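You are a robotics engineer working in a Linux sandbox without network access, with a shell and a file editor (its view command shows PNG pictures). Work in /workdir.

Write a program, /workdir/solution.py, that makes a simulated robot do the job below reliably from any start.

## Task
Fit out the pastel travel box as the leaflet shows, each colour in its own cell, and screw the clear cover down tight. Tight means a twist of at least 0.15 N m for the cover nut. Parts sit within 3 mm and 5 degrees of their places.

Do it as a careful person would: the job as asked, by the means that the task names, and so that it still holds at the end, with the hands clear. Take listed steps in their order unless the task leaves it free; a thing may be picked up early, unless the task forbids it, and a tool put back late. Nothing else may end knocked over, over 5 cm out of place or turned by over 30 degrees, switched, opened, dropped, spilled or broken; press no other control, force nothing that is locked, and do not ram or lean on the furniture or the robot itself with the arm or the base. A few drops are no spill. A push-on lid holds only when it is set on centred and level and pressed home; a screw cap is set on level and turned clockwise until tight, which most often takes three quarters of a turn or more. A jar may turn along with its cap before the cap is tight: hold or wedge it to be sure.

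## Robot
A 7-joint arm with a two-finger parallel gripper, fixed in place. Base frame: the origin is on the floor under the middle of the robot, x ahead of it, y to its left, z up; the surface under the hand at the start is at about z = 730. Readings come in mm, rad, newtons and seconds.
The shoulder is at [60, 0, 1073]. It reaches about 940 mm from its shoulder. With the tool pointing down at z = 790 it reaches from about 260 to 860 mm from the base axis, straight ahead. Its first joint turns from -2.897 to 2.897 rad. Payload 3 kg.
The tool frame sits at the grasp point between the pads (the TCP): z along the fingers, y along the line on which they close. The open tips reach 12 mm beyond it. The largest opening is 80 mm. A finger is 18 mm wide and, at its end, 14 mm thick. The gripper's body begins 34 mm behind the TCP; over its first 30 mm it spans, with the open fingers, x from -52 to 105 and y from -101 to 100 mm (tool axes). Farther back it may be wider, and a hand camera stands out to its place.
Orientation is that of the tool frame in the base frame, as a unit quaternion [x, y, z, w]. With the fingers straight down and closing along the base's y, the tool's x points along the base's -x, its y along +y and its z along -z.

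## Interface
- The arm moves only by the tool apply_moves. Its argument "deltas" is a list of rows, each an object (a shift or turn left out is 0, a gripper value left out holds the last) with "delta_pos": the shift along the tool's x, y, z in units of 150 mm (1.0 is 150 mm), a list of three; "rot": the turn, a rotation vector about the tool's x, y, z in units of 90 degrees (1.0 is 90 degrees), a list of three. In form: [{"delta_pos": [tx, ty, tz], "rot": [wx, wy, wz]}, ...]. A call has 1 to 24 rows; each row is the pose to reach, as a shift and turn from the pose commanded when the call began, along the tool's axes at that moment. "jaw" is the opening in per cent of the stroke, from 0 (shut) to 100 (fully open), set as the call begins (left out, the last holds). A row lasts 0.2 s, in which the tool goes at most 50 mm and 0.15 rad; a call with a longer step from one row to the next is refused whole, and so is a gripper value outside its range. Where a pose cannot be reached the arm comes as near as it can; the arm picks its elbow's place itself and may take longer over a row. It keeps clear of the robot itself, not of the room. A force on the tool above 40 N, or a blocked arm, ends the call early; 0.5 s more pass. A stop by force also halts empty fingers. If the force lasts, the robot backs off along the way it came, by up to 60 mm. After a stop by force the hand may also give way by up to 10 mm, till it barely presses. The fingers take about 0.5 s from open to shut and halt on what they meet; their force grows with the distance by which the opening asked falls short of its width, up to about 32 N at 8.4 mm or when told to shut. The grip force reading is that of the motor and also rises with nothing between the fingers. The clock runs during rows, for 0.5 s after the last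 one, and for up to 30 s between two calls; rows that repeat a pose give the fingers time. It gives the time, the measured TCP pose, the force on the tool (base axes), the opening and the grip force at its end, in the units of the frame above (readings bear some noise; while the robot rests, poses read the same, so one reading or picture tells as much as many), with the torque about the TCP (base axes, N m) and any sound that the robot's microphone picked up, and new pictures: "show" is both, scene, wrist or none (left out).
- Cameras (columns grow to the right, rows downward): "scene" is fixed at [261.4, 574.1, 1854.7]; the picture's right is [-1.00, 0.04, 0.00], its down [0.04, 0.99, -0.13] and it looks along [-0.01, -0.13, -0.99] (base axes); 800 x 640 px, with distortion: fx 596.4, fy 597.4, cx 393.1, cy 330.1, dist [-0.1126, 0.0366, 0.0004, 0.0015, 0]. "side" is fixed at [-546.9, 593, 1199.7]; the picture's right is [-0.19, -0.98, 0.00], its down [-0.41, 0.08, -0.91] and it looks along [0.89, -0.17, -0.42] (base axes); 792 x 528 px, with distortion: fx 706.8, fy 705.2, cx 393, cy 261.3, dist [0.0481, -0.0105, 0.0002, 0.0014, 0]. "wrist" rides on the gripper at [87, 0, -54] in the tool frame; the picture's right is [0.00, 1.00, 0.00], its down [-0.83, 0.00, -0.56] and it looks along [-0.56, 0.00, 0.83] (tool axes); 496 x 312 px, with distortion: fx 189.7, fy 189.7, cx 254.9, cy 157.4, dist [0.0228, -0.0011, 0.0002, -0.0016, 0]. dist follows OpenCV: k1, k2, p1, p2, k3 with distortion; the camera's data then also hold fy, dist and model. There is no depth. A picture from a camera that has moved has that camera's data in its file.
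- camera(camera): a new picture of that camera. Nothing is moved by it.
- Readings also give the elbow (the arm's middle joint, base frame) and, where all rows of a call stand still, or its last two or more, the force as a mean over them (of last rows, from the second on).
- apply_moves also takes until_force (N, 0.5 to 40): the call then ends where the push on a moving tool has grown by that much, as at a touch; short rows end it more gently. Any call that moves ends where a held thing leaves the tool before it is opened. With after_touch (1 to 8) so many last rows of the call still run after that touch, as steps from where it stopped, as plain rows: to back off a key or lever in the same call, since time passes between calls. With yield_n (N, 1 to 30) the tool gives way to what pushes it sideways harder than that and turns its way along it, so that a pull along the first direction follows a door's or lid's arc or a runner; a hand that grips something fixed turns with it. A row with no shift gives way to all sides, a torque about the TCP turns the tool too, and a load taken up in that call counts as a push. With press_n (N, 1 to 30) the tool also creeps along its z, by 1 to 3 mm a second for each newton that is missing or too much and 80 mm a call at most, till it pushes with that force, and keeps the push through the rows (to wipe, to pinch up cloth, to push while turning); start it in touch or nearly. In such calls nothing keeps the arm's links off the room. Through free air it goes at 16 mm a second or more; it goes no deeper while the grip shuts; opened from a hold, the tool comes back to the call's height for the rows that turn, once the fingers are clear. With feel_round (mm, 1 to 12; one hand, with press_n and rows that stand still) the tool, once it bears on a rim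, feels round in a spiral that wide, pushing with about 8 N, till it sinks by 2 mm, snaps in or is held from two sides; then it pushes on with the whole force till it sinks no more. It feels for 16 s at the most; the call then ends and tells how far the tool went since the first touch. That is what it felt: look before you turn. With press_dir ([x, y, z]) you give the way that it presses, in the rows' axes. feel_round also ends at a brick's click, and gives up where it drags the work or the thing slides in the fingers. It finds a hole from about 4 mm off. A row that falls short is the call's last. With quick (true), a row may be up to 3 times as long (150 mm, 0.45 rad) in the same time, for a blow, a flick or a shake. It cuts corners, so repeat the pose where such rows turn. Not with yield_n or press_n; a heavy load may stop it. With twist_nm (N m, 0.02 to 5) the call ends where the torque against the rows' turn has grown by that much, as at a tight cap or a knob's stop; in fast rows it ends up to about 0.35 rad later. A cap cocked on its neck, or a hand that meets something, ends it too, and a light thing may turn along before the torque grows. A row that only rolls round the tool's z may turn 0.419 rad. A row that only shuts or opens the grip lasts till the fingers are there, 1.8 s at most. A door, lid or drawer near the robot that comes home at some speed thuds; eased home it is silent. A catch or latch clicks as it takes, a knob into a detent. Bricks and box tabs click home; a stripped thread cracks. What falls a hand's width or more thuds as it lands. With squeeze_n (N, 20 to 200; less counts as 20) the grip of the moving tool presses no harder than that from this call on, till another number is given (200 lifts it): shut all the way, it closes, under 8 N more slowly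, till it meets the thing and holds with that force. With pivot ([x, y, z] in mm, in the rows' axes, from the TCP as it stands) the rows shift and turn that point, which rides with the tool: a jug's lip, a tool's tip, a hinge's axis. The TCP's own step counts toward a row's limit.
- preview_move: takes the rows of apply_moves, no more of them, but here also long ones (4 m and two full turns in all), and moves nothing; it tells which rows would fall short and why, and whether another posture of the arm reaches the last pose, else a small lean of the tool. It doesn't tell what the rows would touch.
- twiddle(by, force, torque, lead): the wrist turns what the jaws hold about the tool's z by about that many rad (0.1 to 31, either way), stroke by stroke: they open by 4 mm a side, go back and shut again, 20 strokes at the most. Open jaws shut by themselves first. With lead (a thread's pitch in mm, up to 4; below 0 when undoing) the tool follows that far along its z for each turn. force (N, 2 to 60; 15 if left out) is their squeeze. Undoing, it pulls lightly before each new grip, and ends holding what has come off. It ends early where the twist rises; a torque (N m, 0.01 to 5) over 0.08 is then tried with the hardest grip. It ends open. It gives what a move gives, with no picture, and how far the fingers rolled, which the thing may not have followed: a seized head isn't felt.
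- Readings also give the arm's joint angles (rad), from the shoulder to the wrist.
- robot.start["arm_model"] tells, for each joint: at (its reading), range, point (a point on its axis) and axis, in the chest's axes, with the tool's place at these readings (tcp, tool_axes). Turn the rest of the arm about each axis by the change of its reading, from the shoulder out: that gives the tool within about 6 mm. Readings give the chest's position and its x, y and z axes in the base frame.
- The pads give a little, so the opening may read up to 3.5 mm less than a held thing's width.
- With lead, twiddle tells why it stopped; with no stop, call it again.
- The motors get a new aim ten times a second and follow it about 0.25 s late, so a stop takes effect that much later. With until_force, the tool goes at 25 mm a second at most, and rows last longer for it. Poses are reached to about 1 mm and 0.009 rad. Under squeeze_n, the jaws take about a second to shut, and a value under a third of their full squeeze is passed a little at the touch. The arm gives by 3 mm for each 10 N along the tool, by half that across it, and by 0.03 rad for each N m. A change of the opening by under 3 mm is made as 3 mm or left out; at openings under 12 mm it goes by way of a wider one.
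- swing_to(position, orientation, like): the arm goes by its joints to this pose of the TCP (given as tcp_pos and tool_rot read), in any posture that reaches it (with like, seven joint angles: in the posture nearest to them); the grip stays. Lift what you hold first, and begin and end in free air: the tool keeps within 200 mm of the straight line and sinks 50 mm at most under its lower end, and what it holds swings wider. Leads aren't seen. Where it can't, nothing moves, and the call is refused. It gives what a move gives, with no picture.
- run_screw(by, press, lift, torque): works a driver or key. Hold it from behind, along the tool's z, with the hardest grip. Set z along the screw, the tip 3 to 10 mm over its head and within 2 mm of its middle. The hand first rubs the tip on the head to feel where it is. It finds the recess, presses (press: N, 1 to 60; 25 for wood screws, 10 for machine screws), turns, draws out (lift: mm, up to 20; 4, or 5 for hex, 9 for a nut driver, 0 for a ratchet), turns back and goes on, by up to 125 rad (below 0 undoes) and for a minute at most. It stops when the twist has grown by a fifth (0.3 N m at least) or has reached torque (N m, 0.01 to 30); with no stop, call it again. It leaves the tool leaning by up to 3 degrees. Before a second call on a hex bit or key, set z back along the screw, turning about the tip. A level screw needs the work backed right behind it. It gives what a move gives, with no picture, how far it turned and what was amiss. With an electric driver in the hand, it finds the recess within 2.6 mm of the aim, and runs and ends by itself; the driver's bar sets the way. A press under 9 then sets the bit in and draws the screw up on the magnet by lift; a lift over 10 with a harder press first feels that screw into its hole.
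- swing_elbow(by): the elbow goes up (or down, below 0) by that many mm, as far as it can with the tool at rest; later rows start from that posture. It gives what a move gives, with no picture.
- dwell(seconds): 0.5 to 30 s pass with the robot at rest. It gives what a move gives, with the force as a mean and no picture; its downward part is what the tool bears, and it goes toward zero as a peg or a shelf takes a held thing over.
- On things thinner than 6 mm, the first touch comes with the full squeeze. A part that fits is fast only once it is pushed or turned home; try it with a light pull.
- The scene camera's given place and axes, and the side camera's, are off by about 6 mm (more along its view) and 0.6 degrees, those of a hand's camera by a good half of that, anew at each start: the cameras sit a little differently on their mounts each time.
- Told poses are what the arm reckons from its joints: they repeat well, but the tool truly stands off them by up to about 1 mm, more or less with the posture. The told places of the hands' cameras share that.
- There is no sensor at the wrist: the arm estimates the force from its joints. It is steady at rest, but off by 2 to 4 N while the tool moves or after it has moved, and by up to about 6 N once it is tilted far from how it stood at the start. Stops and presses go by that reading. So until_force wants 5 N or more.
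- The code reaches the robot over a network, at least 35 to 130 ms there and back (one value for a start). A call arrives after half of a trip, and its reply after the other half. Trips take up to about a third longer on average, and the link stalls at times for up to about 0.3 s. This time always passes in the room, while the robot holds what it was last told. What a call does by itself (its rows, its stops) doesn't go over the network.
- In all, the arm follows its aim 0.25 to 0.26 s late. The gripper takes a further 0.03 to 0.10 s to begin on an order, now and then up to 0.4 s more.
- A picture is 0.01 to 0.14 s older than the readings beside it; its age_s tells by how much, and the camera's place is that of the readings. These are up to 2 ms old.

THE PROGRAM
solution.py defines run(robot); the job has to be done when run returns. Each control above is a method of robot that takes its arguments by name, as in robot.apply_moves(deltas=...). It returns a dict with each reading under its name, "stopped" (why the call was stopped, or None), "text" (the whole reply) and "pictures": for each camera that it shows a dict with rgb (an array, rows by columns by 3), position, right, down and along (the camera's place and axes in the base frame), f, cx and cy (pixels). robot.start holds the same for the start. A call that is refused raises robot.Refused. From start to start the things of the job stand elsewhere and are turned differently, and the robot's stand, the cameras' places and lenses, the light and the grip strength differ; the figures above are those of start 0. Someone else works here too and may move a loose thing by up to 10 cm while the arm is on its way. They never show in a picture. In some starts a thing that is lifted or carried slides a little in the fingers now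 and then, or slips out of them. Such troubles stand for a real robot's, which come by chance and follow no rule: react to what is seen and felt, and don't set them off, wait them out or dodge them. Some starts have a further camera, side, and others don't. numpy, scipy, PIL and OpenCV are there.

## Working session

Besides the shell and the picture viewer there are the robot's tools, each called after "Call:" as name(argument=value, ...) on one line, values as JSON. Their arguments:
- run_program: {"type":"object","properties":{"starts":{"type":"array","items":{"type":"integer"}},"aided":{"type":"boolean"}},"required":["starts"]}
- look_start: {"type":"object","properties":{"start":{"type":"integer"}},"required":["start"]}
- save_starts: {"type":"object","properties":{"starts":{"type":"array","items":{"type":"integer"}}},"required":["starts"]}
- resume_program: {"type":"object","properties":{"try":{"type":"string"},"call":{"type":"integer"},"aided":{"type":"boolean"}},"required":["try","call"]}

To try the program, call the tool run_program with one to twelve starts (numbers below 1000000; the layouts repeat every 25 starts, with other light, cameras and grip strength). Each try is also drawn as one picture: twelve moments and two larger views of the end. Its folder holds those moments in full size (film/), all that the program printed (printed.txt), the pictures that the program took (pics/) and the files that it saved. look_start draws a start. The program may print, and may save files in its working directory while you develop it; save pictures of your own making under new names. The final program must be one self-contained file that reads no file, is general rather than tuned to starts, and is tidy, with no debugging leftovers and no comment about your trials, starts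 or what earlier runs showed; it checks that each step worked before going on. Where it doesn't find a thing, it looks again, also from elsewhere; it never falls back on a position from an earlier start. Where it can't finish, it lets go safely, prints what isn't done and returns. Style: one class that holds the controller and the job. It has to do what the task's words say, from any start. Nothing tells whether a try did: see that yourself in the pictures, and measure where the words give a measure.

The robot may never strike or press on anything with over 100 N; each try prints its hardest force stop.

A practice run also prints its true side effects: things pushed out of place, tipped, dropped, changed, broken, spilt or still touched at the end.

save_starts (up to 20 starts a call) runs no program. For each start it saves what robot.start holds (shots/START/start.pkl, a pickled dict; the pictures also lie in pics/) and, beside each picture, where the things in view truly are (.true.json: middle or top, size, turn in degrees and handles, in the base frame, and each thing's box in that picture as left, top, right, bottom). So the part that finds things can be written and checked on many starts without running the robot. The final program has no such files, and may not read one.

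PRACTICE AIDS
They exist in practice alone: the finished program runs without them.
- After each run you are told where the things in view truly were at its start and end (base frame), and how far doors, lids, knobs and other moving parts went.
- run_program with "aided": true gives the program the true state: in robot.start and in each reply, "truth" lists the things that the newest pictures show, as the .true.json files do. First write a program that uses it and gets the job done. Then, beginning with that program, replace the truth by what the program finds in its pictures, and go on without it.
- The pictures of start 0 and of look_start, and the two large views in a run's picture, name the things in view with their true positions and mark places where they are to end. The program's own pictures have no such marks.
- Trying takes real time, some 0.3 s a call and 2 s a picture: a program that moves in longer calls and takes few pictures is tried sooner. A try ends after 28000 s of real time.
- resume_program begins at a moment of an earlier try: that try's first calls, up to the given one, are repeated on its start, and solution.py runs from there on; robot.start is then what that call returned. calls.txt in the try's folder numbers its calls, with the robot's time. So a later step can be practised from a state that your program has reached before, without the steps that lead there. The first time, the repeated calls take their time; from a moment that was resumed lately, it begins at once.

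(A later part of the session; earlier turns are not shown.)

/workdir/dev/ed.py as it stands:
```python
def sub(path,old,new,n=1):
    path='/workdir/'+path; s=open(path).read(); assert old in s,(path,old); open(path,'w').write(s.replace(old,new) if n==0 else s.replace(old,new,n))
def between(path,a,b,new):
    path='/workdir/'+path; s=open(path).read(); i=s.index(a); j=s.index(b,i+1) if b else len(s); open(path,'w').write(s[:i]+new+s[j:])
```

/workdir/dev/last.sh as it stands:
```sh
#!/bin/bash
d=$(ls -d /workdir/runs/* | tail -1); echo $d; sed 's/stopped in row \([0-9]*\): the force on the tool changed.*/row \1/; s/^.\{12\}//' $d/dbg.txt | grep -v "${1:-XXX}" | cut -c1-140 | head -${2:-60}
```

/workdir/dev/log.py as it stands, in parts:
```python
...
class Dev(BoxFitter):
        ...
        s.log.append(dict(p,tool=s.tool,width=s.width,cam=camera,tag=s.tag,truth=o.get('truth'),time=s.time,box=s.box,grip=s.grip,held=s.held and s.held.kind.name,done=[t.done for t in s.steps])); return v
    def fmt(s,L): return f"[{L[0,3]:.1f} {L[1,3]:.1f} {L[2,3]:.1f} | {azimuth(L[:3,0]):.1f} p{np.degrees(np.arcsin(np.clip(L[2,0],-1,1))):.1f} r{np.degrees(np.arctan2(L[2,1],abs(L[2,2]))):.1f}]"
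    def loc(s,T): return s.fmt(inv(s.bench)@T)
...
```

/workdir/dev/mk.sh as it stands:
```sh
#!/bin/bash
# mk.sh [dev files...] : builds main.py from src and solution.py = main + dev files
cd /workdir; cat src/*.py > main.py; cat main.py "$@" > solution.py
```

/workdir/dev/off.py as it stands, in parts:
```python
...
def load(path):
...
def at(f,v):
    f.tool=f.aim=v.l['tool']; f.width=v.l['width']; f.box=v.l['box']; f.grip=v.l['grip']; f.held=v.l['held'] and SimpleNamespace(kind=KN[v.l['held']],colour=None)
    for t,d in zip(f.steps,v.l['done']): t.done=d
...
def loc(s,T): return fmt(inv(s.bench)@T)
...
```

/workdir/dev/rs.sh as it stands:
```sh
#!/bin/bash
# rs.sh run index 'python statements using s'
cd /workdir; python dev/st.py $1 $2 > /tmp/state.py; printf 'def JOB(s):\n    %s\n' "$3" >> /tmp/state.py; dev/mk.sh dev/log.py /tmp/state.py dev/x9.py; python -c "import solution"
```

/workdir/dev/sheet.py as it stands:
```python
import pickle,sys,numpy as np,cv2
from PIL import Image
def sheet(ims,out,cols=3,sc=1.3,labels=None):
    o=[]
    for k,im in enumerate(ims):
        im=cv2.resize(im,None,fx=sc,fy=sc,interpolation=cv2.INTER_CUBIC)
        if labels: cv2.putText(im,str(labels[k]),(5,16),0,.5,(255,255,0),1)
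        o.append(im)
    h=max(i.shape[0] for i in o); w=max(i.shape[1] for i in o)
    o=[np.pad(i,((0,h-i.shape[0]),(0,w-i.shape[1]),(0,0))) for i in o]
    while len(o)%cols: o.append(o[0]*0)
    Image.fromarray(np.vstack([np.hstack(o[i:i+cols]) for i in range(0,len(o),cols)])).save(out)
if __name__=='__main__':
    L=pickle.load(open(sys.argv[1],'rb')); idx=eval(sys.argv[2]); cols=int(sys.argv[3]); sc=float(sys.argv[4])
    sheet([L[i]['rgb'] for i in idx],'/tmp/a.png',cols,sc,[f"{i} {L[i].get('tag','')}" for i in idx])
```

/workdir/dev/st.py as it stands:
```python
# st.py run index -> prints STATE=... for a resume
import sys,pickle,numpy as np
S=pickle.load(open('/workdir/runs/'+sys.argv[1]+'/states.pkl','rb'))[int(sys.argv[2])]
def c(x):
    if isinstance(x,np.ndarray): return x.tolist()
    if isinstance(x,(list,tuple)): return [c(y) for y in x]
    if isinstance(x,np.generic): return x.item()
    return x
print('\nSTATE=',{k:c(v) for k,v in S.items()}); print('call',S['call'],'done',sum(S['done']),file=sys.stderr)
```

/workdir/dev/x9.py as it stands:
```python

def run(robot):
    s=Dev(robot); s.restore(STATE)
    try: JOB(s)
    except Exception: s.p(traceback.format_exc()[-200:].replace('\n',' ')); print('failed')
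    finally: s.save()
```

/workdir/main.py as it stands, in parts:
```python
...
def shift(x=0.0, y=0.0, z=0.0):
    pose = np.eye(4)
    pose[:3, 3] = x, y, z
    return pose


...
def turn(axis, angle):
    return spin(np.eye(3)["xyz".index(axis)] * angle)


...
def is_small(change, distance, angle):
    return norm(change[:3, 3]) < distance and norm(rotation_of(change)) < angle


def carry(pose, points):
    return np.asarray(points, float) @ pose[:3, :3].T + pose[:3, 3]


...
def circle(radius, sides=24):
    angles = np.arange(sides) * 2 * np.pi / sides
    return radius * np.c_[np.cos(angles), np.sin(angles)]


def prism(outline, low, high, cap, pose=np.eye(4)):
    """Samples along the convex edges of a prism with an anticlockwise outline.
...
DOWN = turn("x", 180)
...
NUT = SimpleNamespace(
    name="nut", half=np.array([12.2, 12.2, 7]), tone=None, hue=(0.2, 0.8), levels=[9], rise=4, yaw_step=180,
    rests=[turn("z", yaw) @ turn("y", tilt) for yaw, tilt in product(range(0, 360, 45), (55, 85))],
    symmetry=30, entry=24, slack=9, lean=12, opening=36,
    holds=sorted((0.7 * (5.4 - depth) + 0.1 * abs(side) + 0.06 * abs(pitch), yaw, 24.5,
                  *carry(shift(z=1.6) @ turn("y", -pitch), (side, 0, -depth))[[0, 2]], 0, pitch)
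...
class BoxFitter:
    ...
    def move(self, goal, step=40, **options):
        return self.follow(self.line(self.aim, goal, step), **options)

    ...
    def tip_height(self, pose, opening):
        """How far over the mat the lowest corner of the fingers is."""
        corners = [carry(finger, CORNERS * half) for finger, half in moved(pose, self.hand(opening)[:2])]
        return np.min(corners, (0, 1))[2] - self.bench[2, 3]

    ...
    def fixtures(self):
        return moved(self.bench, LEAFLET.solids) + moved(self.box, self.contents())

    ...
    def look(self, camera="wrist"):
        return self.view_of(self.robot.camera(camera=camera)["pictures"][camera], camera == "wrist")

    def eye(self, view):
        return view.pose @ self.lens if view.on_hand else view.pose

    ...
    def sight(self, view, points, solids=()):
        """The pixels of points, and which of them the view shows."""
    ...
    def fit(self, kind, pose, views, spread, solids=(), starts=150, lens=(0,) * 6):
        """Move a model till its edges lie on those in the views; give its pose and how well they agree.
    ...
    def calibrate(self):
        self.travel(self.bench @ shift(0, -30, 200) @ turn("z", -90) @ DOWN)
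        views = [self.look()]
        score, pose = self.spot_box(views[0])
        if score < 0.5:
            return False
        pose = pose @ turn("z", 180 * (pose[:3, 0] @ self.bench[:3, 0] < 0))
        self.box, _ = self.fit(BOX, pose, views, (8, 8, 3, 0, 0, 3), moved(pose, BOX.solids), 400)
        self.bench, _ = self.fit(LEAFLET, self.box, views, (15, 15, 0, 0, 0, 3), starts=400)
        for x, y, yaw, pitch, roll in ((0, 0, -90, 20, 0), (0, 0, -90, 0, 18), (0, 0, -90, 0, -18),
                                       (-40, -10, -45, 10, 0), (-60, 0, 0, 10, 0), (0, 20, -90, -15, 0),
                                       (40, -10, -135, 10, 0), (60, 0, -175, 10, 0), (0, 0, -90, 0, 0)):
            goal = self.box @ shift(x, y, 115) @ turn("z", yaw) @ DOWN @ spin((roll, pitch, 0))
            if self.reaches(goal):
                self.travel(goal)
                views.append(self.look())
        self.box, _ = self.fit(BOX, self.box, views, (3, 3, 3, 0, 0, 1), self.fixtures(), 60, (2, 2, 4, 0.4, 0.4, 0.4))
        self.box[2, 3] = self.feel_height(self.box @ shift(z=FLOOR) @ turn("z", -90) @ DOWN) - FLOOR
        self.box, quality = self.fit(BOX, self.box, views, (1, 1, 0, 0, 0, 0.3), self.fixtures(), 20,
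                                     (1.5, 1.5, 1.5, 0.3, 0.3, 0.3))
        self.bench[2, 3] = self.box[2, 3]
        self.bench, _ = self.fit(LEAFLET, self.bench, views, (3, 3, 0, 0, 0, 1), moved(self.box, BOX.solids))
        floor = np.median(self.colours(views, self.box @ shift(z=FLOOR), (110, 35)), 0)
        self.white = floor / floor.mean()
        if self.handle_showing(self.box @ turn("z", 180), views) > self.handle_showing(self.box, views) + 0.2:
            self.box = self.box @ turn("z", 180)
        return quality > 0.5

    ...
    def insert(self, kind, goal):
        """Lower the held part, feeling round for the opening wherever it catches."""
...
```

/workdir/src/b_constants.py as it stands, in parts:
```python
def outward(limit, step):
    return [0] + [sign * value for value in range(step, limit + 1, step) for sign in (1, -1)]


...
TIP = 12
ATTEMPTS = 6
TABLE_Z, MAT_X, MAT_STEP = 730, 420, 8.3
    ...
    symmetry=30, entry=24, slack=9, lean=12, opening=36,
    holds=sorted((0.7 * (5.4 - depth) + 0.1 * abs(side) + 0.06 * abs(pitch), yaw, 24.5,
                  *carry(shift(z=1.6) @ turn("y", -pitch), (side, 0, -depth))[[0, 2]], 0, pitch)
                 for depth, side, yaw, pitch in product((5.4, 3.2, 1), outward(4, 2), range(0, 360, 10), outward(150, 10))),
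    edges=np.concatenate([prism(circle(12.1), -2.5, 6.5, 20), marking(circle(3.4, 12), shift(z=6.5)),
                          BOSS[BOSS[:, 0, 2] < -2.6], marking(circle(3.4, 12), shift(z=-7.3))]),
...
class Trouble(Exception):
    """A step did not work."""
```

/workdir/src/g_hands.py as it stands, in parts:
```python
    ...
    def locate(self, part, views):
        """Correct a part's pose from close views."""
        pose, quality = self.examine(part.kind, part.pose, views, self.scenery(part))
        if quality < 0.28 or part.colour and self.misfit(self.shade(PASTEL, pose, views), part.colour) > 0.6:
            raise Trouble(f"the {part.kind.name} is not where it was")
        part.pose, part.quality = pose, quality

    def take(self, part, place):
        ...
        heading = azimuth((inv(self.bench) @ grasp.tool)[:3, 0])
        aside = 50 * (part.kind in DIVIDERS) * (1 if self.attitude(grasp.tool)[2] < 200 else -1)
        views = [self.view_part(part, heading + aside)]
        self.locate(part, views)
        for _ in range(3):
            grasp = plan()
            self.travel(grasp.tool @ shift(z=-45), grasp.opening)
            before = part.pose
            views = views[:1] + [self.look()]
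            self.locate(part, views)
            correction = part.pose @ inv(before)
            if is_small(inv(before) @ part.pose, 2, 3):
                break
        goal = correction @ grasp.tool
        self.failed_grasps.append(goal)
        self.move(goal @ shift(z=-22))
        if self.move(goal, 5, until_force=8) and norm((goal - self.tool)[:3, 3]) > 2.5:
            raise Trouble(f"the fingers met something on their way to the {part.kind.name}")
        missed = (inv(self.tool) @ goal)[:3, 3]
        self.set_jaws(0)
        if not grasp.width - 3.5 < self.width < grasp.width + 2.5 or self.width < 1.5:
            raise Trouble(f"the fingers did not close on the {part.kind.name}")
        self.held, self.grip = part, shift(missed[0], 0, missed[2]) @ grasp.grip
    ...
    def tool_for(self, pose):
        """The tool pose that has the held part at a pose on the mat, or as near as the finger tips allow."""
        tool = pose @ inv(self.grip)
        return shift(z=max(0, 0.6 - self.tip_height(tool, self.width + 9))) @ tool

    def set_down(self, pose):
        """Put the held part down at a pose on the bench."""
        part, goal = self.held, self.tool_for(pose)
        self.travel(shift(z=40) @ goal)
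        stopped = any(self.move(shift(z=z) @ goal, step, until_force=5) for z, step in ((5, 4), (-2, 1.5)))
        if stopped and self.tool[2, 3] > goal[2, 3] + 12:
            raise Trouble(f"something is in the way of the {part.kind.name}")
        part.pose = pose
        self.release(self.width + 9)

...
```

```bash
cd /workdir && dev/last.sh 'box \[\|^ *[0-9. ]* [a-z]* 0\.\|locate\|  take\|  push \|no grasp\|drag\|set down\|STOP\|grip\|mat' 150 | cut -c1-130; python - <<'E'
import sys; sys.path.insert(0,'/workdir/dev')
from off import *
import re
ims=[]
for r in (86,109,122,98):
    im=cv2.imread(f'/workdir/runs/055_start{r}/film.png'); ims.append(im[600:])
cv2.imwrite('/tmp/a.png',np.vstack(ims))
E
```

```text
/workdir/runs/065_start104
   regain 0 [-0.2 0.0 0.0 | -0.0 p0.0 r0.0]
   survey 19 to pic 24
       long divider 0.59 [-0.1 -119.1 8.7 | -0.0 p-0.0 r-0.1]
       long divider 0.59 [-0.3 -155.3 8.5 | -0.1 p-0.1 r-0.2]
       short divider 0.64 [-451.1 137.6 -0.0 | 78.4 p-0.0 r0.1]
       short divider 0.55 [34.4 14.6 23.3 | 68.2 p11.8 r85.7]
   pushed 20.8
   RESULT 0 [-422.2 -20.7 -0.5 | -90.3 p0.0 r0.0]
   pushed 30.2
   refound [-428.0 -21.4 -2.8 | 90.0 p-2.3 r-88.3]
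   TROUBLE the hand cannot get at the short divider
   == recover
   survey 19 to pic 52
       long divider 0.64 [0.1 -119.2 8.2 | 0.0 p0.1 r-0.1]
       long divider 0.55 [-0.1 -155.2 8.4 | -0.0 p0.0 r-0.0]
       short divider 0.63 [-451.1 138.1 -0.3 | 78.4 p-0.0 r0.1]
       short divider 0.61 [-428.4 -20.1 -6.4 | 89.7 p0.1 r-88.4]
   pushed 21.5
   RESULT 1.2 [-422.2 -21.5 -1.0 | -90.3 p0.7 r0.4]
   pushed 29.7
   refound [-429.0 -20.5 -8.0 | 89.9 p1.2 r-89.4]
   TROUBLE the hand cannot get at the short divider
   == recover
   survey 19 to pic 92
       long divider 0.66 [-0.3 -119.0 8.7 | 0.0 p-0.0 r-0.1]
       long divider 0.55 [-0.5 -155.3 8.4 | 0.0 p0.0 r-0.2]
       short divider 0.65 [-451.2 137.9 -0.1 | 78.5 p-0.0 r0.1]
       short divider 0.6 [-429.0 -21.3 -6.3 | 89.7 p-0.0 r-89.9]
```

View /tmp/a.png

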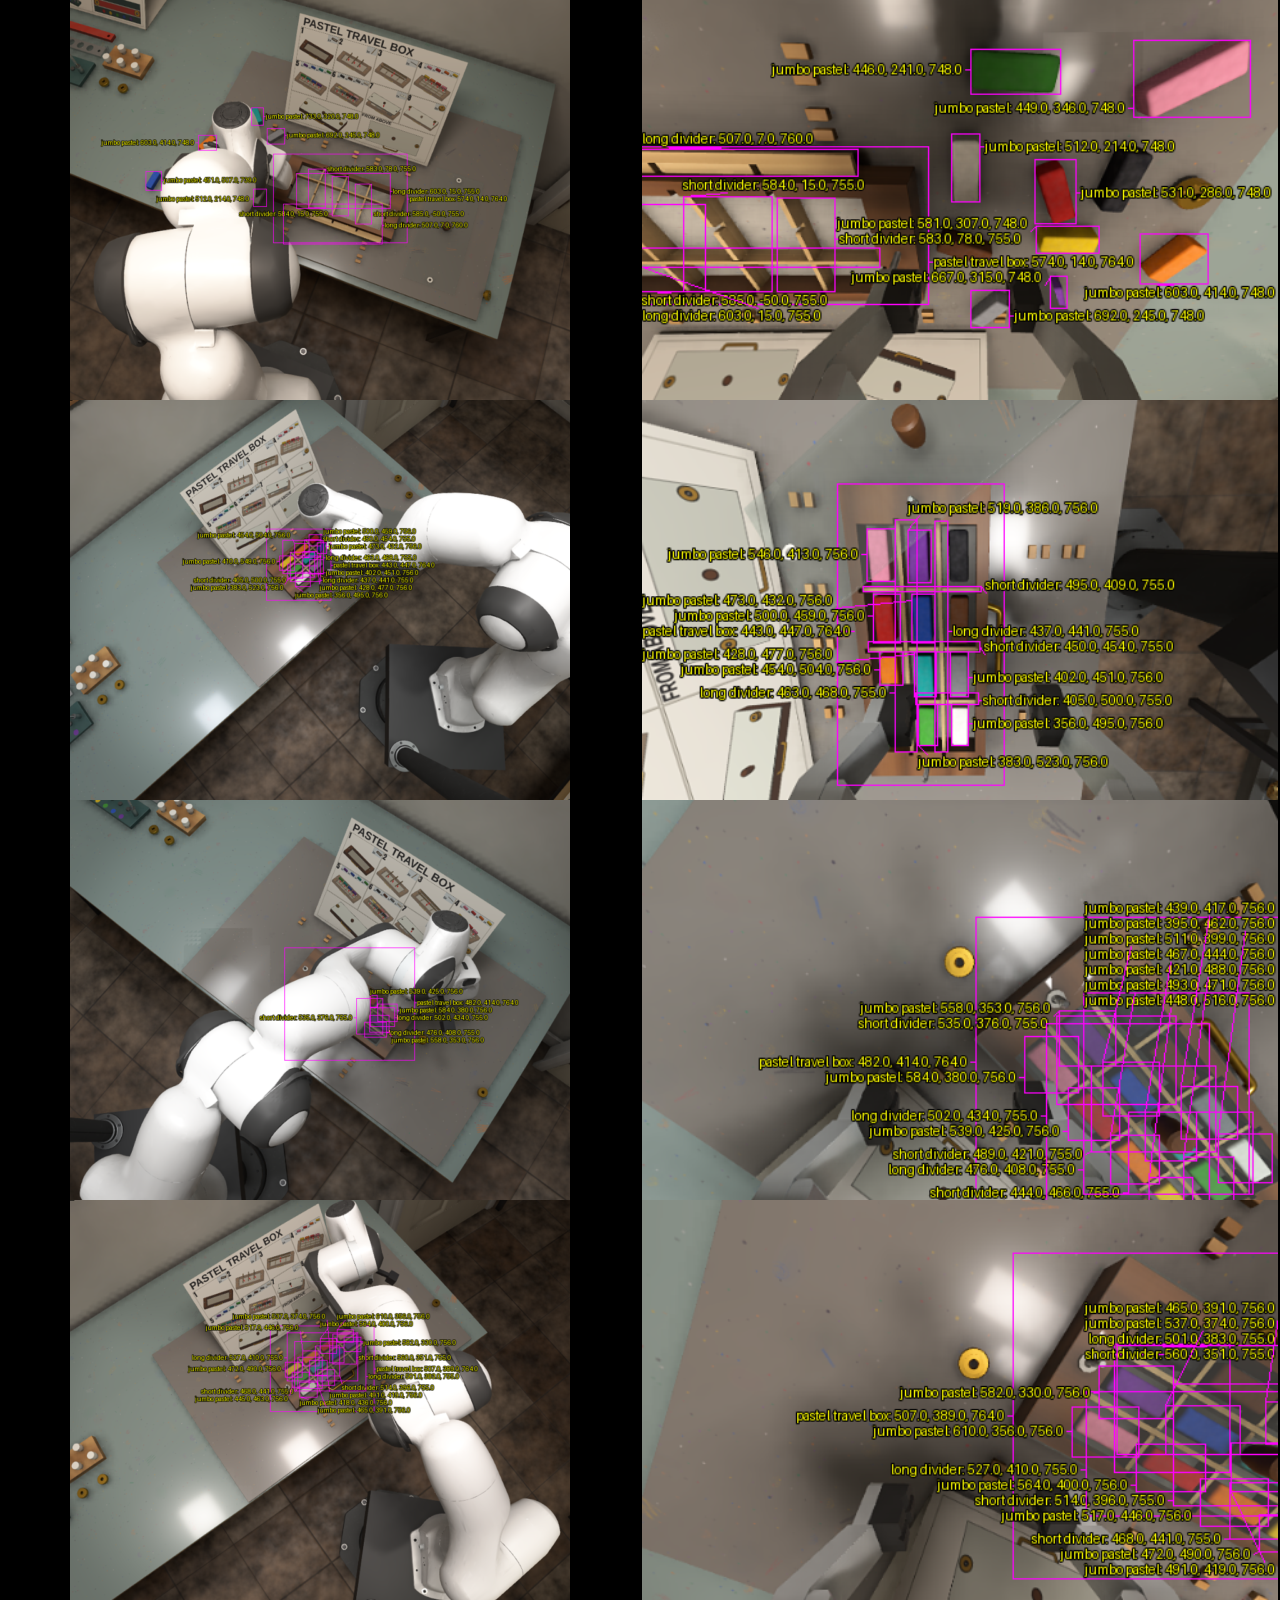

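```bash
cd /workdir && grep -B3 '40 N' runs/065*/dbg.txt | cut -c1-170; for r in 122 98; do echo "## $r"; awk '/FAULT drop/{n++; delete L; k=0} {L[k++]=$0} END{for(i=0;i<62&&i<k;i++) print substr(L[i],1,150)}' runs/055_start$r/dbg.txt | grep -v 'box \[' | cut -c12-; done
```

```text
  55  387.2    locate [25, 26]  [34.2 14.7 23.6 | 68.3 p11.9 r84.4] 0.58
  59  393.3    take [34.4 12.6 32.4 | -111.7 p-11.9 r4.9] gap 7.6 cost 4.2 direct False t 3.9 w 14.7 [-0.3 0.0 8.8 | 180.0 p0.0 r-90.0]
  59  393.3    set down [160.0 -130.0 2.0 | 68.2 p0.0 r90.0]
  62  403.8    STOP [159.8 -129.9 13.2 | -111.7 p0.1 r0.1] F [0.1 0.6 1.2] w 14.7 stopped in row 5: the force on the tool passed its limit at 40 N (the readings are from 
## 122
    FAULT drop [170.1 11.6 114.0 | -0.0 p-0.0 r-0.1]
    TROUBLE dropped
  == recover
  regain 245 [-0.1 -0.5 0.0 | -0.0 p0.0 r0.0]
  survey 2 to pic 269
      nut 0.71 [410.4 16.7 7.3 | 0.0 p0.0 r-0.0]
      nut 0.59 [251.1 41.5 4.9 | -0.0 p-0.0 r-0.0]
  == 18 nut real 1741
    locate [270]  [251.4 40.4 6.7 | -0.0 p-0.0 r-0.0] 0.64
    locate [270, 271]  [251.5 41.4 7.5 | -0.0 p0.0 r-0.1] 0.59
    locate [270, 272]  [251.5 40.4 6.5 | -0.0 p0.0 r-0.0] 0.61
    locate [270, 273]  [251.6 41.4 7.6 | -0.0 p0.0 r-0.1] 0.59
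    SHORT [251.6 41.4 -22.6 | 90.0 p0.1 r-0.0] at [250.7 41.0 45.4 | -92.0 p29.8 r2.7] [ 0.5  1.3 -0.2  0.6  0.1  1.7 -0.3] ['out of reach,
    SHORT [251.6 41.4 -0.6 | 90.0 p0.1 r-0.0] at [251.0 39.3 45.7 | -92.0 p30.5 r2.7] [ 0.5  1.4 -0.2  0.5  0.1  1.8 -0.3] ['out of reach, 
    take [251.5 40.4 14.7 | -90.0 p0.0 r-0.0] gap 2.7 cost 0.5 direct True t 1.3 w 33.9 
    TROUBLE the fingers met something on their way to the nut
  == recover
  regain 274 [-0.0 0.3 0.0 | 0.0 p0.0 r0.0]
  survey 2 to pic 298
      nut 0.69 [410.2 16.9 7.1 | 0.0 p0.1 r-0.0]
      nut 0.56 [251.3 41.6 4.9 | -0.0 p-0.1 r-0.0]
  == 18 nut real 1946
    locate [299]  [251.3 40.6 6.7 | -0.0 p-0.0 r-0.0] 0.56
    locate [299, 300]  [251.5 41.6 7.4 | -0.0 p0.0 r-0.1] 0.6
    locate [299, 301]  [251.5 41.5 7.0 | -0.0 p0.0 r-0.0] 0.57
    take [249.7 42.6 17.3 | -30.0 p30.0 r-0.1] gap 2.4 cost 17.8 direct False t 10.2 w 24.5 [-2.8 -0.0 9.4 | -33.7 p25.7 r16.1]
    set down [220.0 30.0 17.8 | 17.3 p-47.3 r-38.7]
    locate [302]  [220.0 30.0 17.8 | 17.3 p-47.3 r-38.7] 0.57
    take [216.7 31.9 23.1 | -30.2 p22.0 r0.0] gap 3.1 cost 10.3 direct False t 12.5 w 39.5 
    TROUBLE the nut is not where it was
  == recover
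  regain 303 [0.1 0.0 0.0 | -0.0 p0.0 r0.0]
  survey 2 to pic 327
      nut 0.71 [410.1 17.0 7.1 | 0.0 p0.0 r-0.0]
      nut 0.59 [211.9 38.3 4.5 | 0.0 p0.0 r-0.0]
  == 18 nut real 2163
    locate [328]  [211.8 37.7 6.7 | -0.0 p-0.0 r-0.0] 0.62
    locate [328, 329]  [212.0 38.6 7.1 | 0.0 p-0.0 r-0.1] 0.6
    locate [328, 330]  [212.0 38.5 6.9 | 0.0 p0.0 r-0.0] 0.56
    take [213.6 39.9 17.0 | -140.0 p30.0 r0.1] gap 2.1 cost 18.2 direct False t 11.4 w 24.5 [-3.3 -0.0 9.9 | -135.9 p-22.5 r20.4]
    set down [220.0 30.0 18.3 | 82.3 p40.5 r-45.8]
    locate [331]  [214.5 33.6 18.2 | -48.9 p85.4 r-0.0] 0.32
    locate [331, 332]  [210.2 36.0 6.7 | -48.9 p0.0 r0.0] 0.56
    locate [331, 333]  [210.4 35.9 6.4 | -48.9 p0.0 r0.0] 0.57
    take [211.8 37.3 16.6 | -138.9 p30.0 r-0.0] gap 1.7 cost 18.7 direct False t 10.5 w 23.1 [-2.2 -0.0 9.4 | -90.0 p0.0 r30.0]
    set down [220.0 30.0 14.1 | 41.1 p-0.0 r-58.0]
    STOP [222.7 23.8 21.0 | -49.5 p-28.1 r-0.0] F [ 2.5 -1.   0.6] w 23.1 stopped in row 11: the force on the tool changed by as much as wa
    locate [334]  [216.2 37.8 11.8 | 80.9 p62.0 r0.0] 0.3
    locate [334, 335]  [214.2 38.2 7.5 | 80.9 p0.0 r0.0] 0.5
    locate [334, 336]  [214.1 38.1 6.7 | 80.9 p-0.0 r0.0] 0.55
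    take [215.7 39.5 17.4 | -139.0 p30.0 r0.0] gap 2.5 cost 17.5 direct False t 5.9 w 23.1 [-3.3 -0.0 8.9 | 135.9 p-22.5 r-20.4]
    set down [220.0 30.0 18.3 | -91.1 p40.5 r45.8]
    locate [337]  [211.7 26.2 11.5 | 176.7 p63.7 r-0.0] 0.39
    locate [337, 338]  [211.7 24.8 6.7 | 176.7 p-0.0 r0.0] 0.55
    locate [337, 339]  [211.9 25.1 6.8 | 176.7 p-0.0 r0.0] 0.63
    take [212.2 26.8 16.6 | -103.3 p30.0 r-0.0] gap 1.7 cost 18.8 direct False t 10.8 w 23.1 [-2.5 0.0 10.1 | 81.3 p5.0 r-29.6]
## 98
    FAULT drop [163.7 4.2 114.3 | 27.6 p0.2 r-0.2]
    TROUBLE dropped
  == recover
  regain 223 [0.3 -0.1 0.0 | -0.0 p0.0 r0.0]
  survey 2 to pic 247
      nut 0.67 [404.0 -42.5 6.8 | 0.0 p0.0 r-0.0]
      nut 0.59 [210.4 5.5 4.9 | 0.0 p-0.0 r0.0]
  == 18 nut real 1608
    locate [248]  [210.6 4.7 6.6 | 0.0 p-0.0 r-0.0] 0.61
    locate [248, 249]  [210.9 5.4 7.2 | -0.0 p0.0 r-0.1] 0.6
    locate [248, 250]  [210.9 5.4 6.9 | -0.0 p-0.0 r-0.0] 0.61
    take [211.9 7.2 17.1 | -120.0 p29.9 r0.0] gap 2.2 cost 18.0 direct False t 25.1 w 24.6 [-3.5 -0.0 9.6 | -116.6 p-14.5 r26.6]
    set down [220.0 10.0 17.8 | 47.0 p25.1 r-54.2]
    locate [251]  [220.0 10.0 17.8 | 47.0 p25.1 r-54.2] 0.61
    take [218.6 14.7 22.5 | -60.0 p32.0 r10.0] gap 3.1 cost 9.8 direct False t 12.0 w 39.6 
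    TROUBLE the nut is not where it was
  == recover
  regain 252 [-0.2 0.1 0.0 | -0.0 p0.0 r0.0]
  survey 2 to pic 276
      nut 0.66 [403.8 -42.3 6.9 | 0.0 p0.0 r-0.0]
      nut 0.55 [213.4 23.2 4.6 | 0.0 p-0.0 r0.0]
  == 18 nut real 1903
    locate [277]  [213.7 22.5 6.6 | 0.0 p0.0 r-0.0] 0.54
    locate [277, 278]  [213.8 23.4 7.1 | -0.0 p0.0 r-0.0] 0.61
    locate [277, 279]  [213.8 23.2 6.8 | -0.0 p0.0 r-0.0] 0.6
    take [215.6 24.4 17.0 | -150.0 p30.0 r0.0] gap 2.1 cost 18.2 direct False t 14.8 w 24.6 [-3.1 0.0 9.5 | -146.3 p-25.7 r16.1]
    set down [220.0 30.0 17.8 | 102.4 p47.3 r-38.7]
    STOP [226.0 26.9 21.8 | -30.0 p-28.0 r0.2] F [ 1.1  1.  -0.1] w 24.6 stopped in row 11: the force on the tool changed by as much as was
    locate [280]  [210.3 35.1 11.2 | 154.7 p57.3 r0.0] 0.32
    locate [280, 281]  [208.7 36.1 7.3 | 154.7 p0.0 r-0.0] 0.54
    locate [280, 282]  [208.5 36.5 6.5 | 154.7 p-0.0 r0.0] 0.6
    take [210.5 36.9 17.3 | -155.3 p30.0 r0.0] gap 2.4 cost 17.8 direct False t 12.1 w 24.3 [-3.3 -0.0 9.4 | 54.0 p18.7 r-23.9]
    set down [220.0 30.0 18.3 | -111.4 p-33.0 r50.8]
    locate [283]  [220.0 30.0 18.3 | -111.4 p-33.0 r50.8] 0.6
    take [217.4 34.2 22.9 | -45.3 p32.0 r10.0] gap 3.6 cost 9.8 direct False t 7.1 w 40.5 
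    TROUBLE the nut is not where it was
  == recover
  regain 284 [0.1 -0.0 0.0 | 0.0 p0.0 r0.0]
  survey 2 to pic 308
      nut 0.68 [404.1 -42.4 6.9 | 0.0 p0.0 r-0.0]
      nut 0.57 [213.5 40.1 5.1 | -0.0 p-0.0 r-0.0]
  == 18 nut real 2203
    locate [309]  [213.8 39.2 6.6 | -0.0 p0.0 r-0.0] 0.42
    locate [309, 310]  [213.7 40.3 7.4 | 0.0 p-0.0 r-0.0] 0.58
    locate [309, 311]  [213.6 40.3 6.6 | 0.0 p0.0 r-0.0] 0.6
    take [215.6 41.0 17.3 | -160.0 p30.0 r0.1] gap 2.4 cost 17.8 direct False t 12.5 w 24.3 [-3.4 0.0 9.8 | -157.2 p-28.0 r11.2]
    set down [220.0 30.0 17.0 | 125.6 p52.8 r-28.7]
    STOP [227.0 27.0 21.3 | -20.1 p-28.1 r0.1] F [-0.  -0.3  0.2] w 24.3 stopped in row 11: the force on the tool changed by as much as was
    locate [312]  [210.9 28.8 11.6 | -144.5 p58.6 r-0.0] 0.34
    locate [312, 313]  [210.1 30.3 6.7 | -144.5 p-0.0 r-0.0] 0.58
    locate [312, 314]  [210.1 30.4 6.8 | -144.5 p-0.0 r-0.0] 0.59
    take [212.0 31.1 16.7 | -154.5 p30.0 r-0.0] gap 1.8 cost 18.7 direct False t 13.1 w 23.4 [-3.0 -0.0 10.2 | -11.5 p29.5 r5.7]
    set down [220.0 30.0 15.7 | 34.0 p-56.6 r-15.5]
    STOP [227.1 32.5 21.4 | 15.7 p-27.9 r0.1] F [0.8 0.6 0.2] w 23.4 stopped in row 11: the force on the tool changed by as much as was ask
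    locate [315]  [209.6 28.2 9.2 | 162.7 p60.1 r-0.0] 0.36
    locate [315, 316]  [210.0 27.1 6.6 | 162.7 p-0.0 r-0.0] 0.52
```

```bash
cd /workdir && diff <(sed -n '/def examine(self/,/def trace_cover/p' runs/055_start122/solution.py) <(sed -n '/def examine(self/,/def trace_cover/p' main.py); python - <<'E'
import sys; sys.path.insert(0,'/workdir/dev')
from off import *
rows=[]
for run,ids,p in (('055_start122',(270,271,272,273,299,300),(251.4,41,7)),('055_start98',(248,249,250,277,278,279),(210.6,5,7))):
    f,V=load(run); ims=[]
    for i in ids:
        v=V[i]; at(f,v); f.parts=[]
        if i>=277 and run.endswith('98'): p=(213.7,23,7)
        px=f.sight(v,carry(f.bench,[p]))[0][0].astype(int)
        im=np.pad(v.rgb,((50,50),(50,50),(0,0)))[px[1]+10:px[1]+90,px[0]+10:px[0]+90]
        ims.append(cv2.resize(im,None,fx=3.5,fy=3.5,interpolation=cv2.INTER_CUBIC))
        R=[f.fit(NUT,f.bench@shift(*p)@q,[v],(3,3,.7,.3,.3,0),f.fixtures()) for q in (np.eye(4),DOWN)]
        print(run,i,[(loc(f,a),round(float(q),2)) for a,q in R])
    rows.append(np.hstack(ims))
cv2.imwrite('/tmp/a.png',np.vstack(rows)[...,::-1])
E
```

```text
055_start122 270 [('[251.6 40.5 6.7 | 0.0 p0.0 r-0.0]', 0.64), ('[251.9 41.5 7.1 | 0.0 p0.0 r0.0]', 0.63)]
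055_start122 271 [('[251.3 38.7 6.7 | 0.0 p-0.0 r0.0]', 0.58), ('[251.4 41.6 7.3 | -0.0 p0.0 r-0.1]', 0.61)]
055_start122 272 [('[252.1 40.3 6.8 | 0.0 p0.0 r-0.0]', 0.53), ('[251.4 41.1 6.9 | -0.0 p-0.0 r0.0]', 0.61)]
055_start122 273 [('[251.4 38.6 6.7 | 0.0 p-0.0 r0.0]', 0.57), ('[251.6 41.7 7.3 | -0.0 p0.0 r-0.1]', 0.59)]
055_start122 299 [('[251.5 40.5 6.7 | -0.0 p-0.0 r-0.0]', 0.56), ('[251.8 41.6 6.9 | -0.0 p-0.0 r0.0]', 0.61)]
055_start122 300 [('[251.4 38.6 6.6 | 0.0 p-0.0 r0.0]', 0.56), ('[251.5 41.6 7.3 | -0.0 p0.0 r-0.1]', 0.59)]
055_start98 248 [('[210.7 4.6 6.6 | -0.0 p-0.0 r-0.0]', 0.61), ('[211.0 5.4 7.1 | 0.0 p-0.0 r-0.0]', 0.62)]
055_start98 249 [('[210.0 2.4 6.6 | -0.0 p0.0 r0.0]', 0.5), ('[210.9 5.1 7.3 | -0.0 p0.0 r-0.1]', 0.59)]
055_start98 250 [('[210.4 4.2 6.7 | -0.0 p-0.0 r-0.0]', 0.45), ('[211.0 5.1 6.7 | -0.0 p-0.0 r0.0]', 0.63)]
055_start98 277 [('[214.1 22.4 6.6 | 0.0 p0.0 r-0.0]', 0.55), ('[214.2 23.2 7.0 | -0.0 p0.0 r-0.0]', 0.65)]
055_start98 278 [('[213.8 20.1 6.5 | -0.0 p-0.0 r-0.0]', 0.44), ('[214.2 23.3 7.0 | -0.0 p0.0 r-0.0]', 0.6)]
055_start98 279 [('[213.1 22.3 6.6 | -0.0 p-0.0 r-0.0]', 0.47), ('[214.0 22.8 6.7 | 0.0 p0.0 r0.0]', 0.62)]
```

View /tmp/a.png

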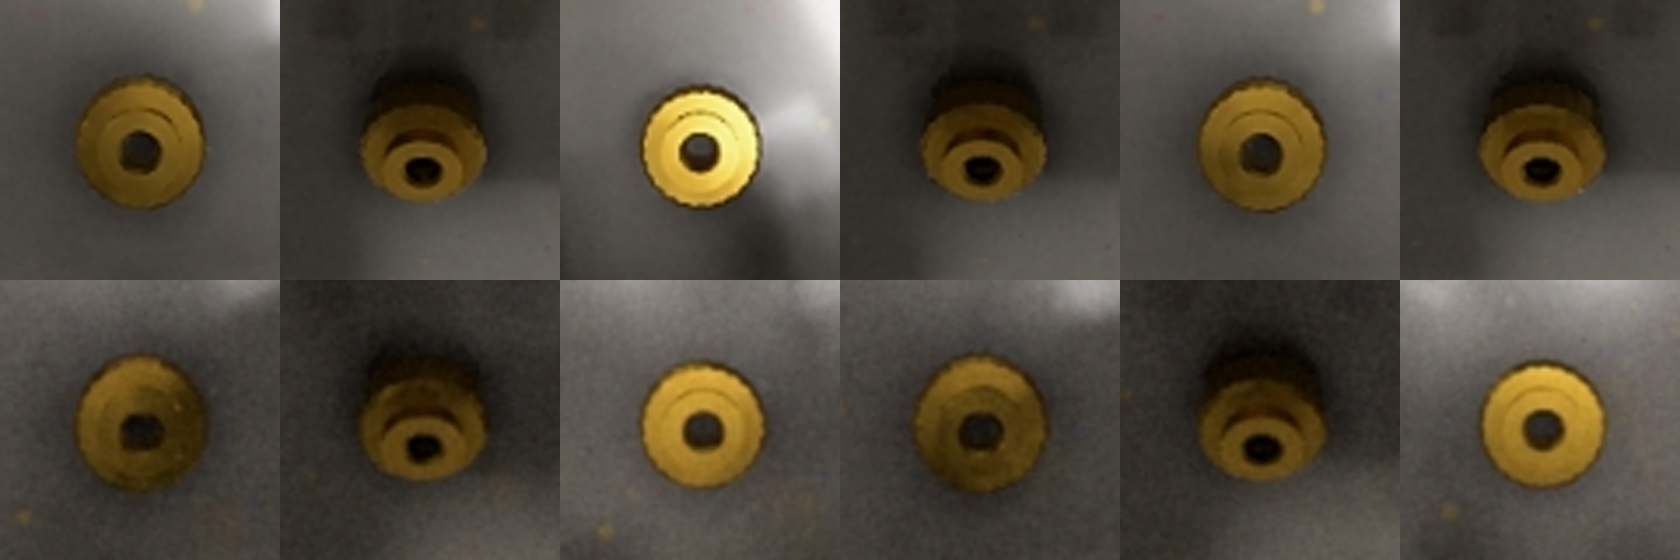

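```bash
cd /workdir && python - <<'E'
import sys; sys.path.insert(0,'dev')
from ed import *
sub('src/g_hands.py','''            views = views[:1] + [self.look()]
            self.locate(part, views)
            correction = part.pose @ inv(before)
            if is_small(inv(before) @ part.pose, 2, 3):
                break
        goal = correction @ grasp.tool
''','''            views.append(self.look())
            self.locate(part, views)
            if is_small(inv(before) @ part.pose, 2, 3):
                break
        if not is_small(inv(before) @ part.pose, 5, 12):
            raise Trouble(f"it is not clear how the {part.kind.name} lies")
        goal = part.pose @ inv(before) @ grasp.tool
''')
sub('src/g_hands.py','''shift(z=max(0, 0.6 - self.tip_height(''','''shift(z=max(0, 1.2 - self.tip_height(''')
sub('src/g_hands.py','''        stopped = any(self.move(shift(z=z) @ goal, step, until_force=5) for z, step in ((5, 4), (-2, 1.5)))
''','''        stopped = (self.move(shift(z=5) @ goal, 4, until_force=5)
                   or self.move(self.tool_for(shift(z=-2) @ pose), 1.5, until_force=5))
''')
between('src/b_constants.py','    holds=sorted((0.7','    edges=np.concatenate([prism(circle(12.1)','''    holds=sorted((0.7 * (5.4 - depth) + 0.1 * abs(side) + np.interp(abs(pitch), (0, 135, 150), (0, 8.1, 17)), yaw, 24.5,
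                  *carry(shift(z=1.6) @ turn("y", -pitch), (side, 0, -depth))[[0, 2]], 0, pitch)
                 for depth, side, yaw, pitch
                 in product((5.4, 3.2, 1), outward(4, 2), range(0, 360, 10), outward(130, 10) + [135, -135, 150, -150])),
''')
sub('src/b_constants.py','ATTEMPTS = 6','ATTEMPTS = 8')
E
dev/rs.sh 055_start122 23 's.persist(s.install,s.steps[18])'
```

```text
call 803 done 18
```

Call:
resume_program(try="055_start122", call=803)

```text
start 122: the program ran to its end; ended at 1474 s after 248 calls; force stops 0; side effects: none; picture: runs/066_start122/film.png
truly, at the start (base frame, mm): pastel travel box middle [480.0, 414.0, 764.0], turned -45.0 degrees; short divider middle [382.0, 710.0, 747.0], turned -149.0 degrees; short divider middle [536.0, 539.0, 747.0], turned -45.0 degrees; short divider middle [644.0, 431.0, 747.0], turned -45.0 degrees; long divider middle [378.0, 312.0, 747.0], turned -45.0 degrees; long divider middle [403.0, 337.0, 747.0], turned -45.0 degrees; jumbo pastel middle [287.0, 611.0, 748.0], turned 158.0 degrees; jumbo pastel middle [6.0, 651.0, 739.0], turned 131.0 degrees; jumbo pastel middle [74.0, 784.0, 739.0], turned -15.0 degrees; jumbo pastel middle [225.0, 485.0, 748.0], turned -170.0 degrees; jumbo pastel middle [138.0, 545.0, 748.0], turned 108.0 degrees; jumbo pastel middle [285.0, 703.0, 748.0], turned 115.0 degrees; jumbo pastel middle [210.0, 652.0, 748.0], turned -38.0 degrees; jumbo pastel middle [376.0, 625.0, 748.0], turned 81.0 degrees; jumbo pastel middle [109.0, 716.0, 739.0], turned -3.0 degrees; jumbo pastel middle [268.0, 787.0, 748.0], turned 38.0 degrees
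truly, at the end (base frame, mm): pastel travel box middle [485.0, 412.0, 764.0], turned -45.0 degrees; short divider middle [537.0, 374.0, 755.0], turned -135.0 degrees; short divider middle [492.0, 419.0, 755.0], turned -135.0 degrees; short divider middle [446.0, 464.0, 755.0], turned 45.0 degrees; long divider middle [479.0, 405.0, 755.0], turned -45.0 degrees; long divider middle [505.0, 432.0, 755.0], turned -45.0 degrees; jumbo pastel middle [450.0, 514.0, 756.0], turned 135.0 degrees; jumbo pastel middle [496.0, 469.0, 756.0], turned 135.0 degrees; jumbo pastel middle [541.0, 424.0, 756.0], turned -45.0 degrees; jumbo pastel middle [587.0, 378.0, 756.0], turned 136.0 degrees; jumbo pastel middle [424.0, 486.0, 756.0], turned 135.0 degrees; jumbo pastel middle [469.0, 442.0, 756.0], turned 136.0 degrees; jumbo pastel middle [514.0, 397.0, 756.0], turned -45.0 degrees; jumbo pastel middle [561.0, 350.0, 756.0], turned 135.0 degrees; jumbo pastel middle [398.0, 460.0, 756.0], turned -45.0 degrees; jumbo pastel middle [442.0, 415.0, 756.0], turned -45.0 degrees
```

```bash
cd /workdir && sed -i 's/np.arctan2(L\[2,1\],abs(L\[2,2\]))):.1f}\]"/np.arctan2(L[2,1],abs(L[2,2]))):.1f}{" v"*int(L[2,2]<0)}]"/' dev/log.py; sed -i "s/{\" v\"\*int(L\[2,2\]<0)}/{' v'*int(L[2,2]<0)}/" dev/log.py; grep -n 'def fmt' dev/log.py; dev/last.sh 'box \[' 90 | cut -c1-150
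```

```text
17:    def fmt(s,L): return f"[{L[0,3]:.1f} {L[1,3]:.1f} {L[2,3]:.1f} | {azimuth(L[:3,0]):.1f} p{np.degrees(np.arcsin(np.clip(L[2,0],-1,1))):.1f} r{np.degrees(np.arctan2(L[2,1],abs(L[2,2]))):.1f}{' v'*int(L[2,2]<0)}]"
/workdir/runs/066_start122
 == 18 nut real 0
   locate [0]  [251.4 40.6 6.7 | -0.0 p0.0 r-0.0] 0.63
   locate [0, 1]  [251.5 41.4 7.3 | -0.0 p0.0 r-0.1] 0.6
   locate [0, 1, 2]  [251.4 41.7 7.0 | -0.0 p0.0 r-0.1] 0.52
   take [256.5 41.4 16.3 | -179.9 p45.0 r0.1] gap 1.4 cost 18.5 direct False t 2.1 w 24.1 [-2.8 0.0 9.5 | 180.0 p-45.0 r0.0]
   set down [220.0 30.0 13.7 | 179.9 p73.0 r-0.0]
   STOP [225.4 29.3 21.9 | -0.5 p-28.1 r0.2] F [ 0.8 -0.4  0.9] w 24.1 row 5
   locate [3]  [224.7 27.1 12.7 | -2.4 p86.4 r-0.0] 0.53
   locate [3, 4]  [224.8 26.9 12.8 | -2.7 p87.0 r0.0] 0.49
   take [221.3 27.2 19.1 | -2.4 p16.4 r0.0] gap 5.1 cost 8.5 direct False t 2.4 w 23.1 [2.3 0.0 7.3 | -0.0 p-70.0 r-0.0]
   set down [220.0 10.0 13.4 | 2.1 p42.0 r-0.0]
   locate [5]  [219.9 10.3 12.9 | 3.3 p49.8 r-0.0] 0.46
   locate [5, 6]  [219.9 10.4 13.1 | 2.6 p50.7 r-0.0] 0.43
   take [220.2 10.3 21.5 | 3.3 p19.8 r0.0] gap 4.2 cost 6.5 direct False t 3.7 w 23.1 [-3.1 0.0 7.9 | -0.0 p-30.0 r-0.0]
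   set down [180.0 -130.0 7.0 | -57.2 p0.0 r0.0]
   locate [7]  [178.4 -126.4 7.3 | -57.2 p-0.0 r0.0] 0.65
   locate [7, 8]  [178.3 -126.3 7.3 | -57.2 p0.0 r-0.0] 0.65
   take [178.4 -126.4 15.5 | -87.2 p-0.0 r-0.0] gap 3.5 cost 0.0 direct True t 0.0 w 24.5 [0.3 0.0 8.2 | -30.0 p-0.0 r-0.0]
   grip 9 [0.4 -0.4 7.8 | -30.0 p0.2 r-0.2] 0.53 0.62 0.6
   grip 10 [0.6 -0.5 7.7 | -30.0 p0.4 r-0.3] 0.53 0.62 0.3
   goal [143.5 0.7 48.7 | -90.0 p0.5 r0.1] off [-0.3 0.1 -19.9 | -0.2 p0.3 r0.1]
   STOP [143.3 0.4 54.9 | -89.8 p0.3 r-0.0] F [1.1 0.6 0.5] w 24.5 row 5
   wrench False [143.4 0.4 55.9 | 70.7 p-0.2 r0.2] 23.1 23.1 23.1 23.1 23.1 23.1 23.1 23.1 23.1 23.1 23.1 23.1 23.1 23.1 23.1 23.1 23.1 23.1
   wrench False [144.5 0.6 54.7 | 71.1 p-0.2 r-0.1] 23.1 23.1 23.1 23.1 23.1 23.1 23.1 23.1 23.1 23.1 23.1 23.1 23.1 23.1 23.1 23.1 23.1 23.
   wrench False [143.8 0.2 54.0 | 70.7 p-0.1 r0.1] 23.1 23.1 23.1 23.1 23.1 23.1 23.1 23.1 23.1 23.1 23.1 23.1 23.1 23.1 23.1 23.1 23.1 23.1
   wrench False [144.5 -0.1 53.2 | 71.1 p-0.2 r0.1] 23.1 23.1 23.1 23.1 23.1 23.1 23.1 23.1 23.1 23.1 23.1 23.1 23.1 23.1 23.1 23.1 23.1 23.
   wrench False [143.8 -0.2 52.1 | 71.1 p0.1 r0.1] 23.1 23.1 23.1 23.1 23.1 23.1 23.1 23.1 23.1 23.1 23.1 23.1 23.1 23.1 23.1 23.1 23.1 23.1
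   wrench False [144.5 0.2 51.9 | 70.7 p0.1 r-0.1] 23.1 23.1 23.1 23.1 23.1 23.1 23.1 23.1 23.1 23.1 23.1 23.1 23.1 23.1 23.1 23.1 23.1 23.1
   wrench False [144.2 0.0 51.0 | 70.9 p0.2 r-0.1] 23.1 23.1 23.1 23.1 23.1 23.1 23.1 23.1 23.1 23.1 23.1 23.1 23.1 23.1 23.1 23.1 23.1 23.1
   wrench False [143.9 0.3 49.8 | 70.8 p-0.1 r0.3] 23.1 23.1 23.1 23.1 23.1 23.1 23.1 23.1 23.1 23.1 23.1 23.1 23.1 23.1 23.1 23.1 23.1 23.1
   wrench True [144.1 0.0 49.5 | 70.5 p0.1 r0.2] 23.4 23.1 23.4 24.1 24.8 j7 -2.9 -2.0 F [-0.5 -0.9  1.2]
   inspect 14 [-0.9 0.7 -0.0 | 0.0 p0.0 r-0.0] 0.57 
```

```bash
cd /workdir && dev/rs.sh 055_start86 6 's.persist(s.install,s.steps[4])'
```

```text
call 316 done 4
```

Call:
resume_program(try="055_start86", call=316)

```text
start 86: the program ran to its end; ended at 1313 s after 390 calls; force stops 1, the hardest at 40 N; side effects: none; picture: runs/067_start86/film.png
truly, at the start (base frame, mm): pastel travel box middle [594.0, 15.0, 764.0], turned -89.0 degrees; short divider middle [696.0, 130.0, 747.0], turned -82.0 degrees; short divider middle [721.0, 64.0, 747.0], turned -89.0 degrees; short divider middle [723.0, -88.0, 747.0], turned -89.0 degrees; long divider middle [449.0, 13.0, 747.0], turned -89.0 degrees; long divider middle [485.0, 13.0, 747.0], turned -89.0 degrees; jumbo pastel middle [581.0, 307.0, 748.0], turned -90.0 degrees; jumbo pastel middle [603.0, 414.0, 748.0], turned -24.0 degrees; jumbo pastel middle [531.0, 286.0, 748.0], turned -154.0 degrees; jumbo pastel middle [449.0, 346.0, 748.0], turned -58.0 degrees; jumbo pastel middle [446.0, 241.0, 748.0], turned 89.0 degrees; jumbo pastel middle [733.0, 320.0, 748.0], turned -139.0 degrees; jumbo pastel middle [451.0, 507.0, 739.0], turned 178.0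 degrees; jumbo pastel middle [667.0, 315.0, 748.0], turned -160.0 degrees; jumbo pastel middle [522.0, 225.0, 748.0], turned -85.0 degrees; jumbo pastel middle [692.0, 245.0, 748.0], turned -34.0 degrees
truly, at the end (base frame, mm): pastel travel box middle [574.0, 14.0, 764.0], turned -89.0 degrees; short divider middle [585.0, -50.0, 755.0], turned -179.0 degrees; short divider middle [583.0, 79.0, 755.0], turned 1.0 degrees; short divider middle [584.0, 15.0, 755.0], turned 1.0 degrees; long divider middle [496.0, 14.0, 753.0], turned -89.0 degrees; long divider middle [603.0, 15.0, 755.0], turned -89.0 degrees; jumbo pastel middle [581.0, 307.0, 748.0], turned -90.0 degrees; jumbo pastel middle [603.0, 414.0, 748.0], turned -24.0 degrees; jumbo pastel middle [531.0, 286.0, 748.0], turned -154.0 degrees; jumbo pastel middle [449.0, 346.0, 748.0], turned -58.0 degrees; jumbo pastel middle [446.0, 241.0, 748.0], turned 89.0 degrees; jumbo pastel middle [733.0, 320.0, 748.0], turned -139.0 degrees; jumbo pastel middle [451.0, 507.0, 739.0], turned 178.0 degrees; jumbo pastel middle [667.0, 315.0, 748.0], turned -160.0 degrees; jumbo pastel middle [522.0, 225.0, 748.0], turned -85.0 degrees; jumbo pastel middle [692.0, 245.0, 748.0], turned -34.0 degrees
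failed
```

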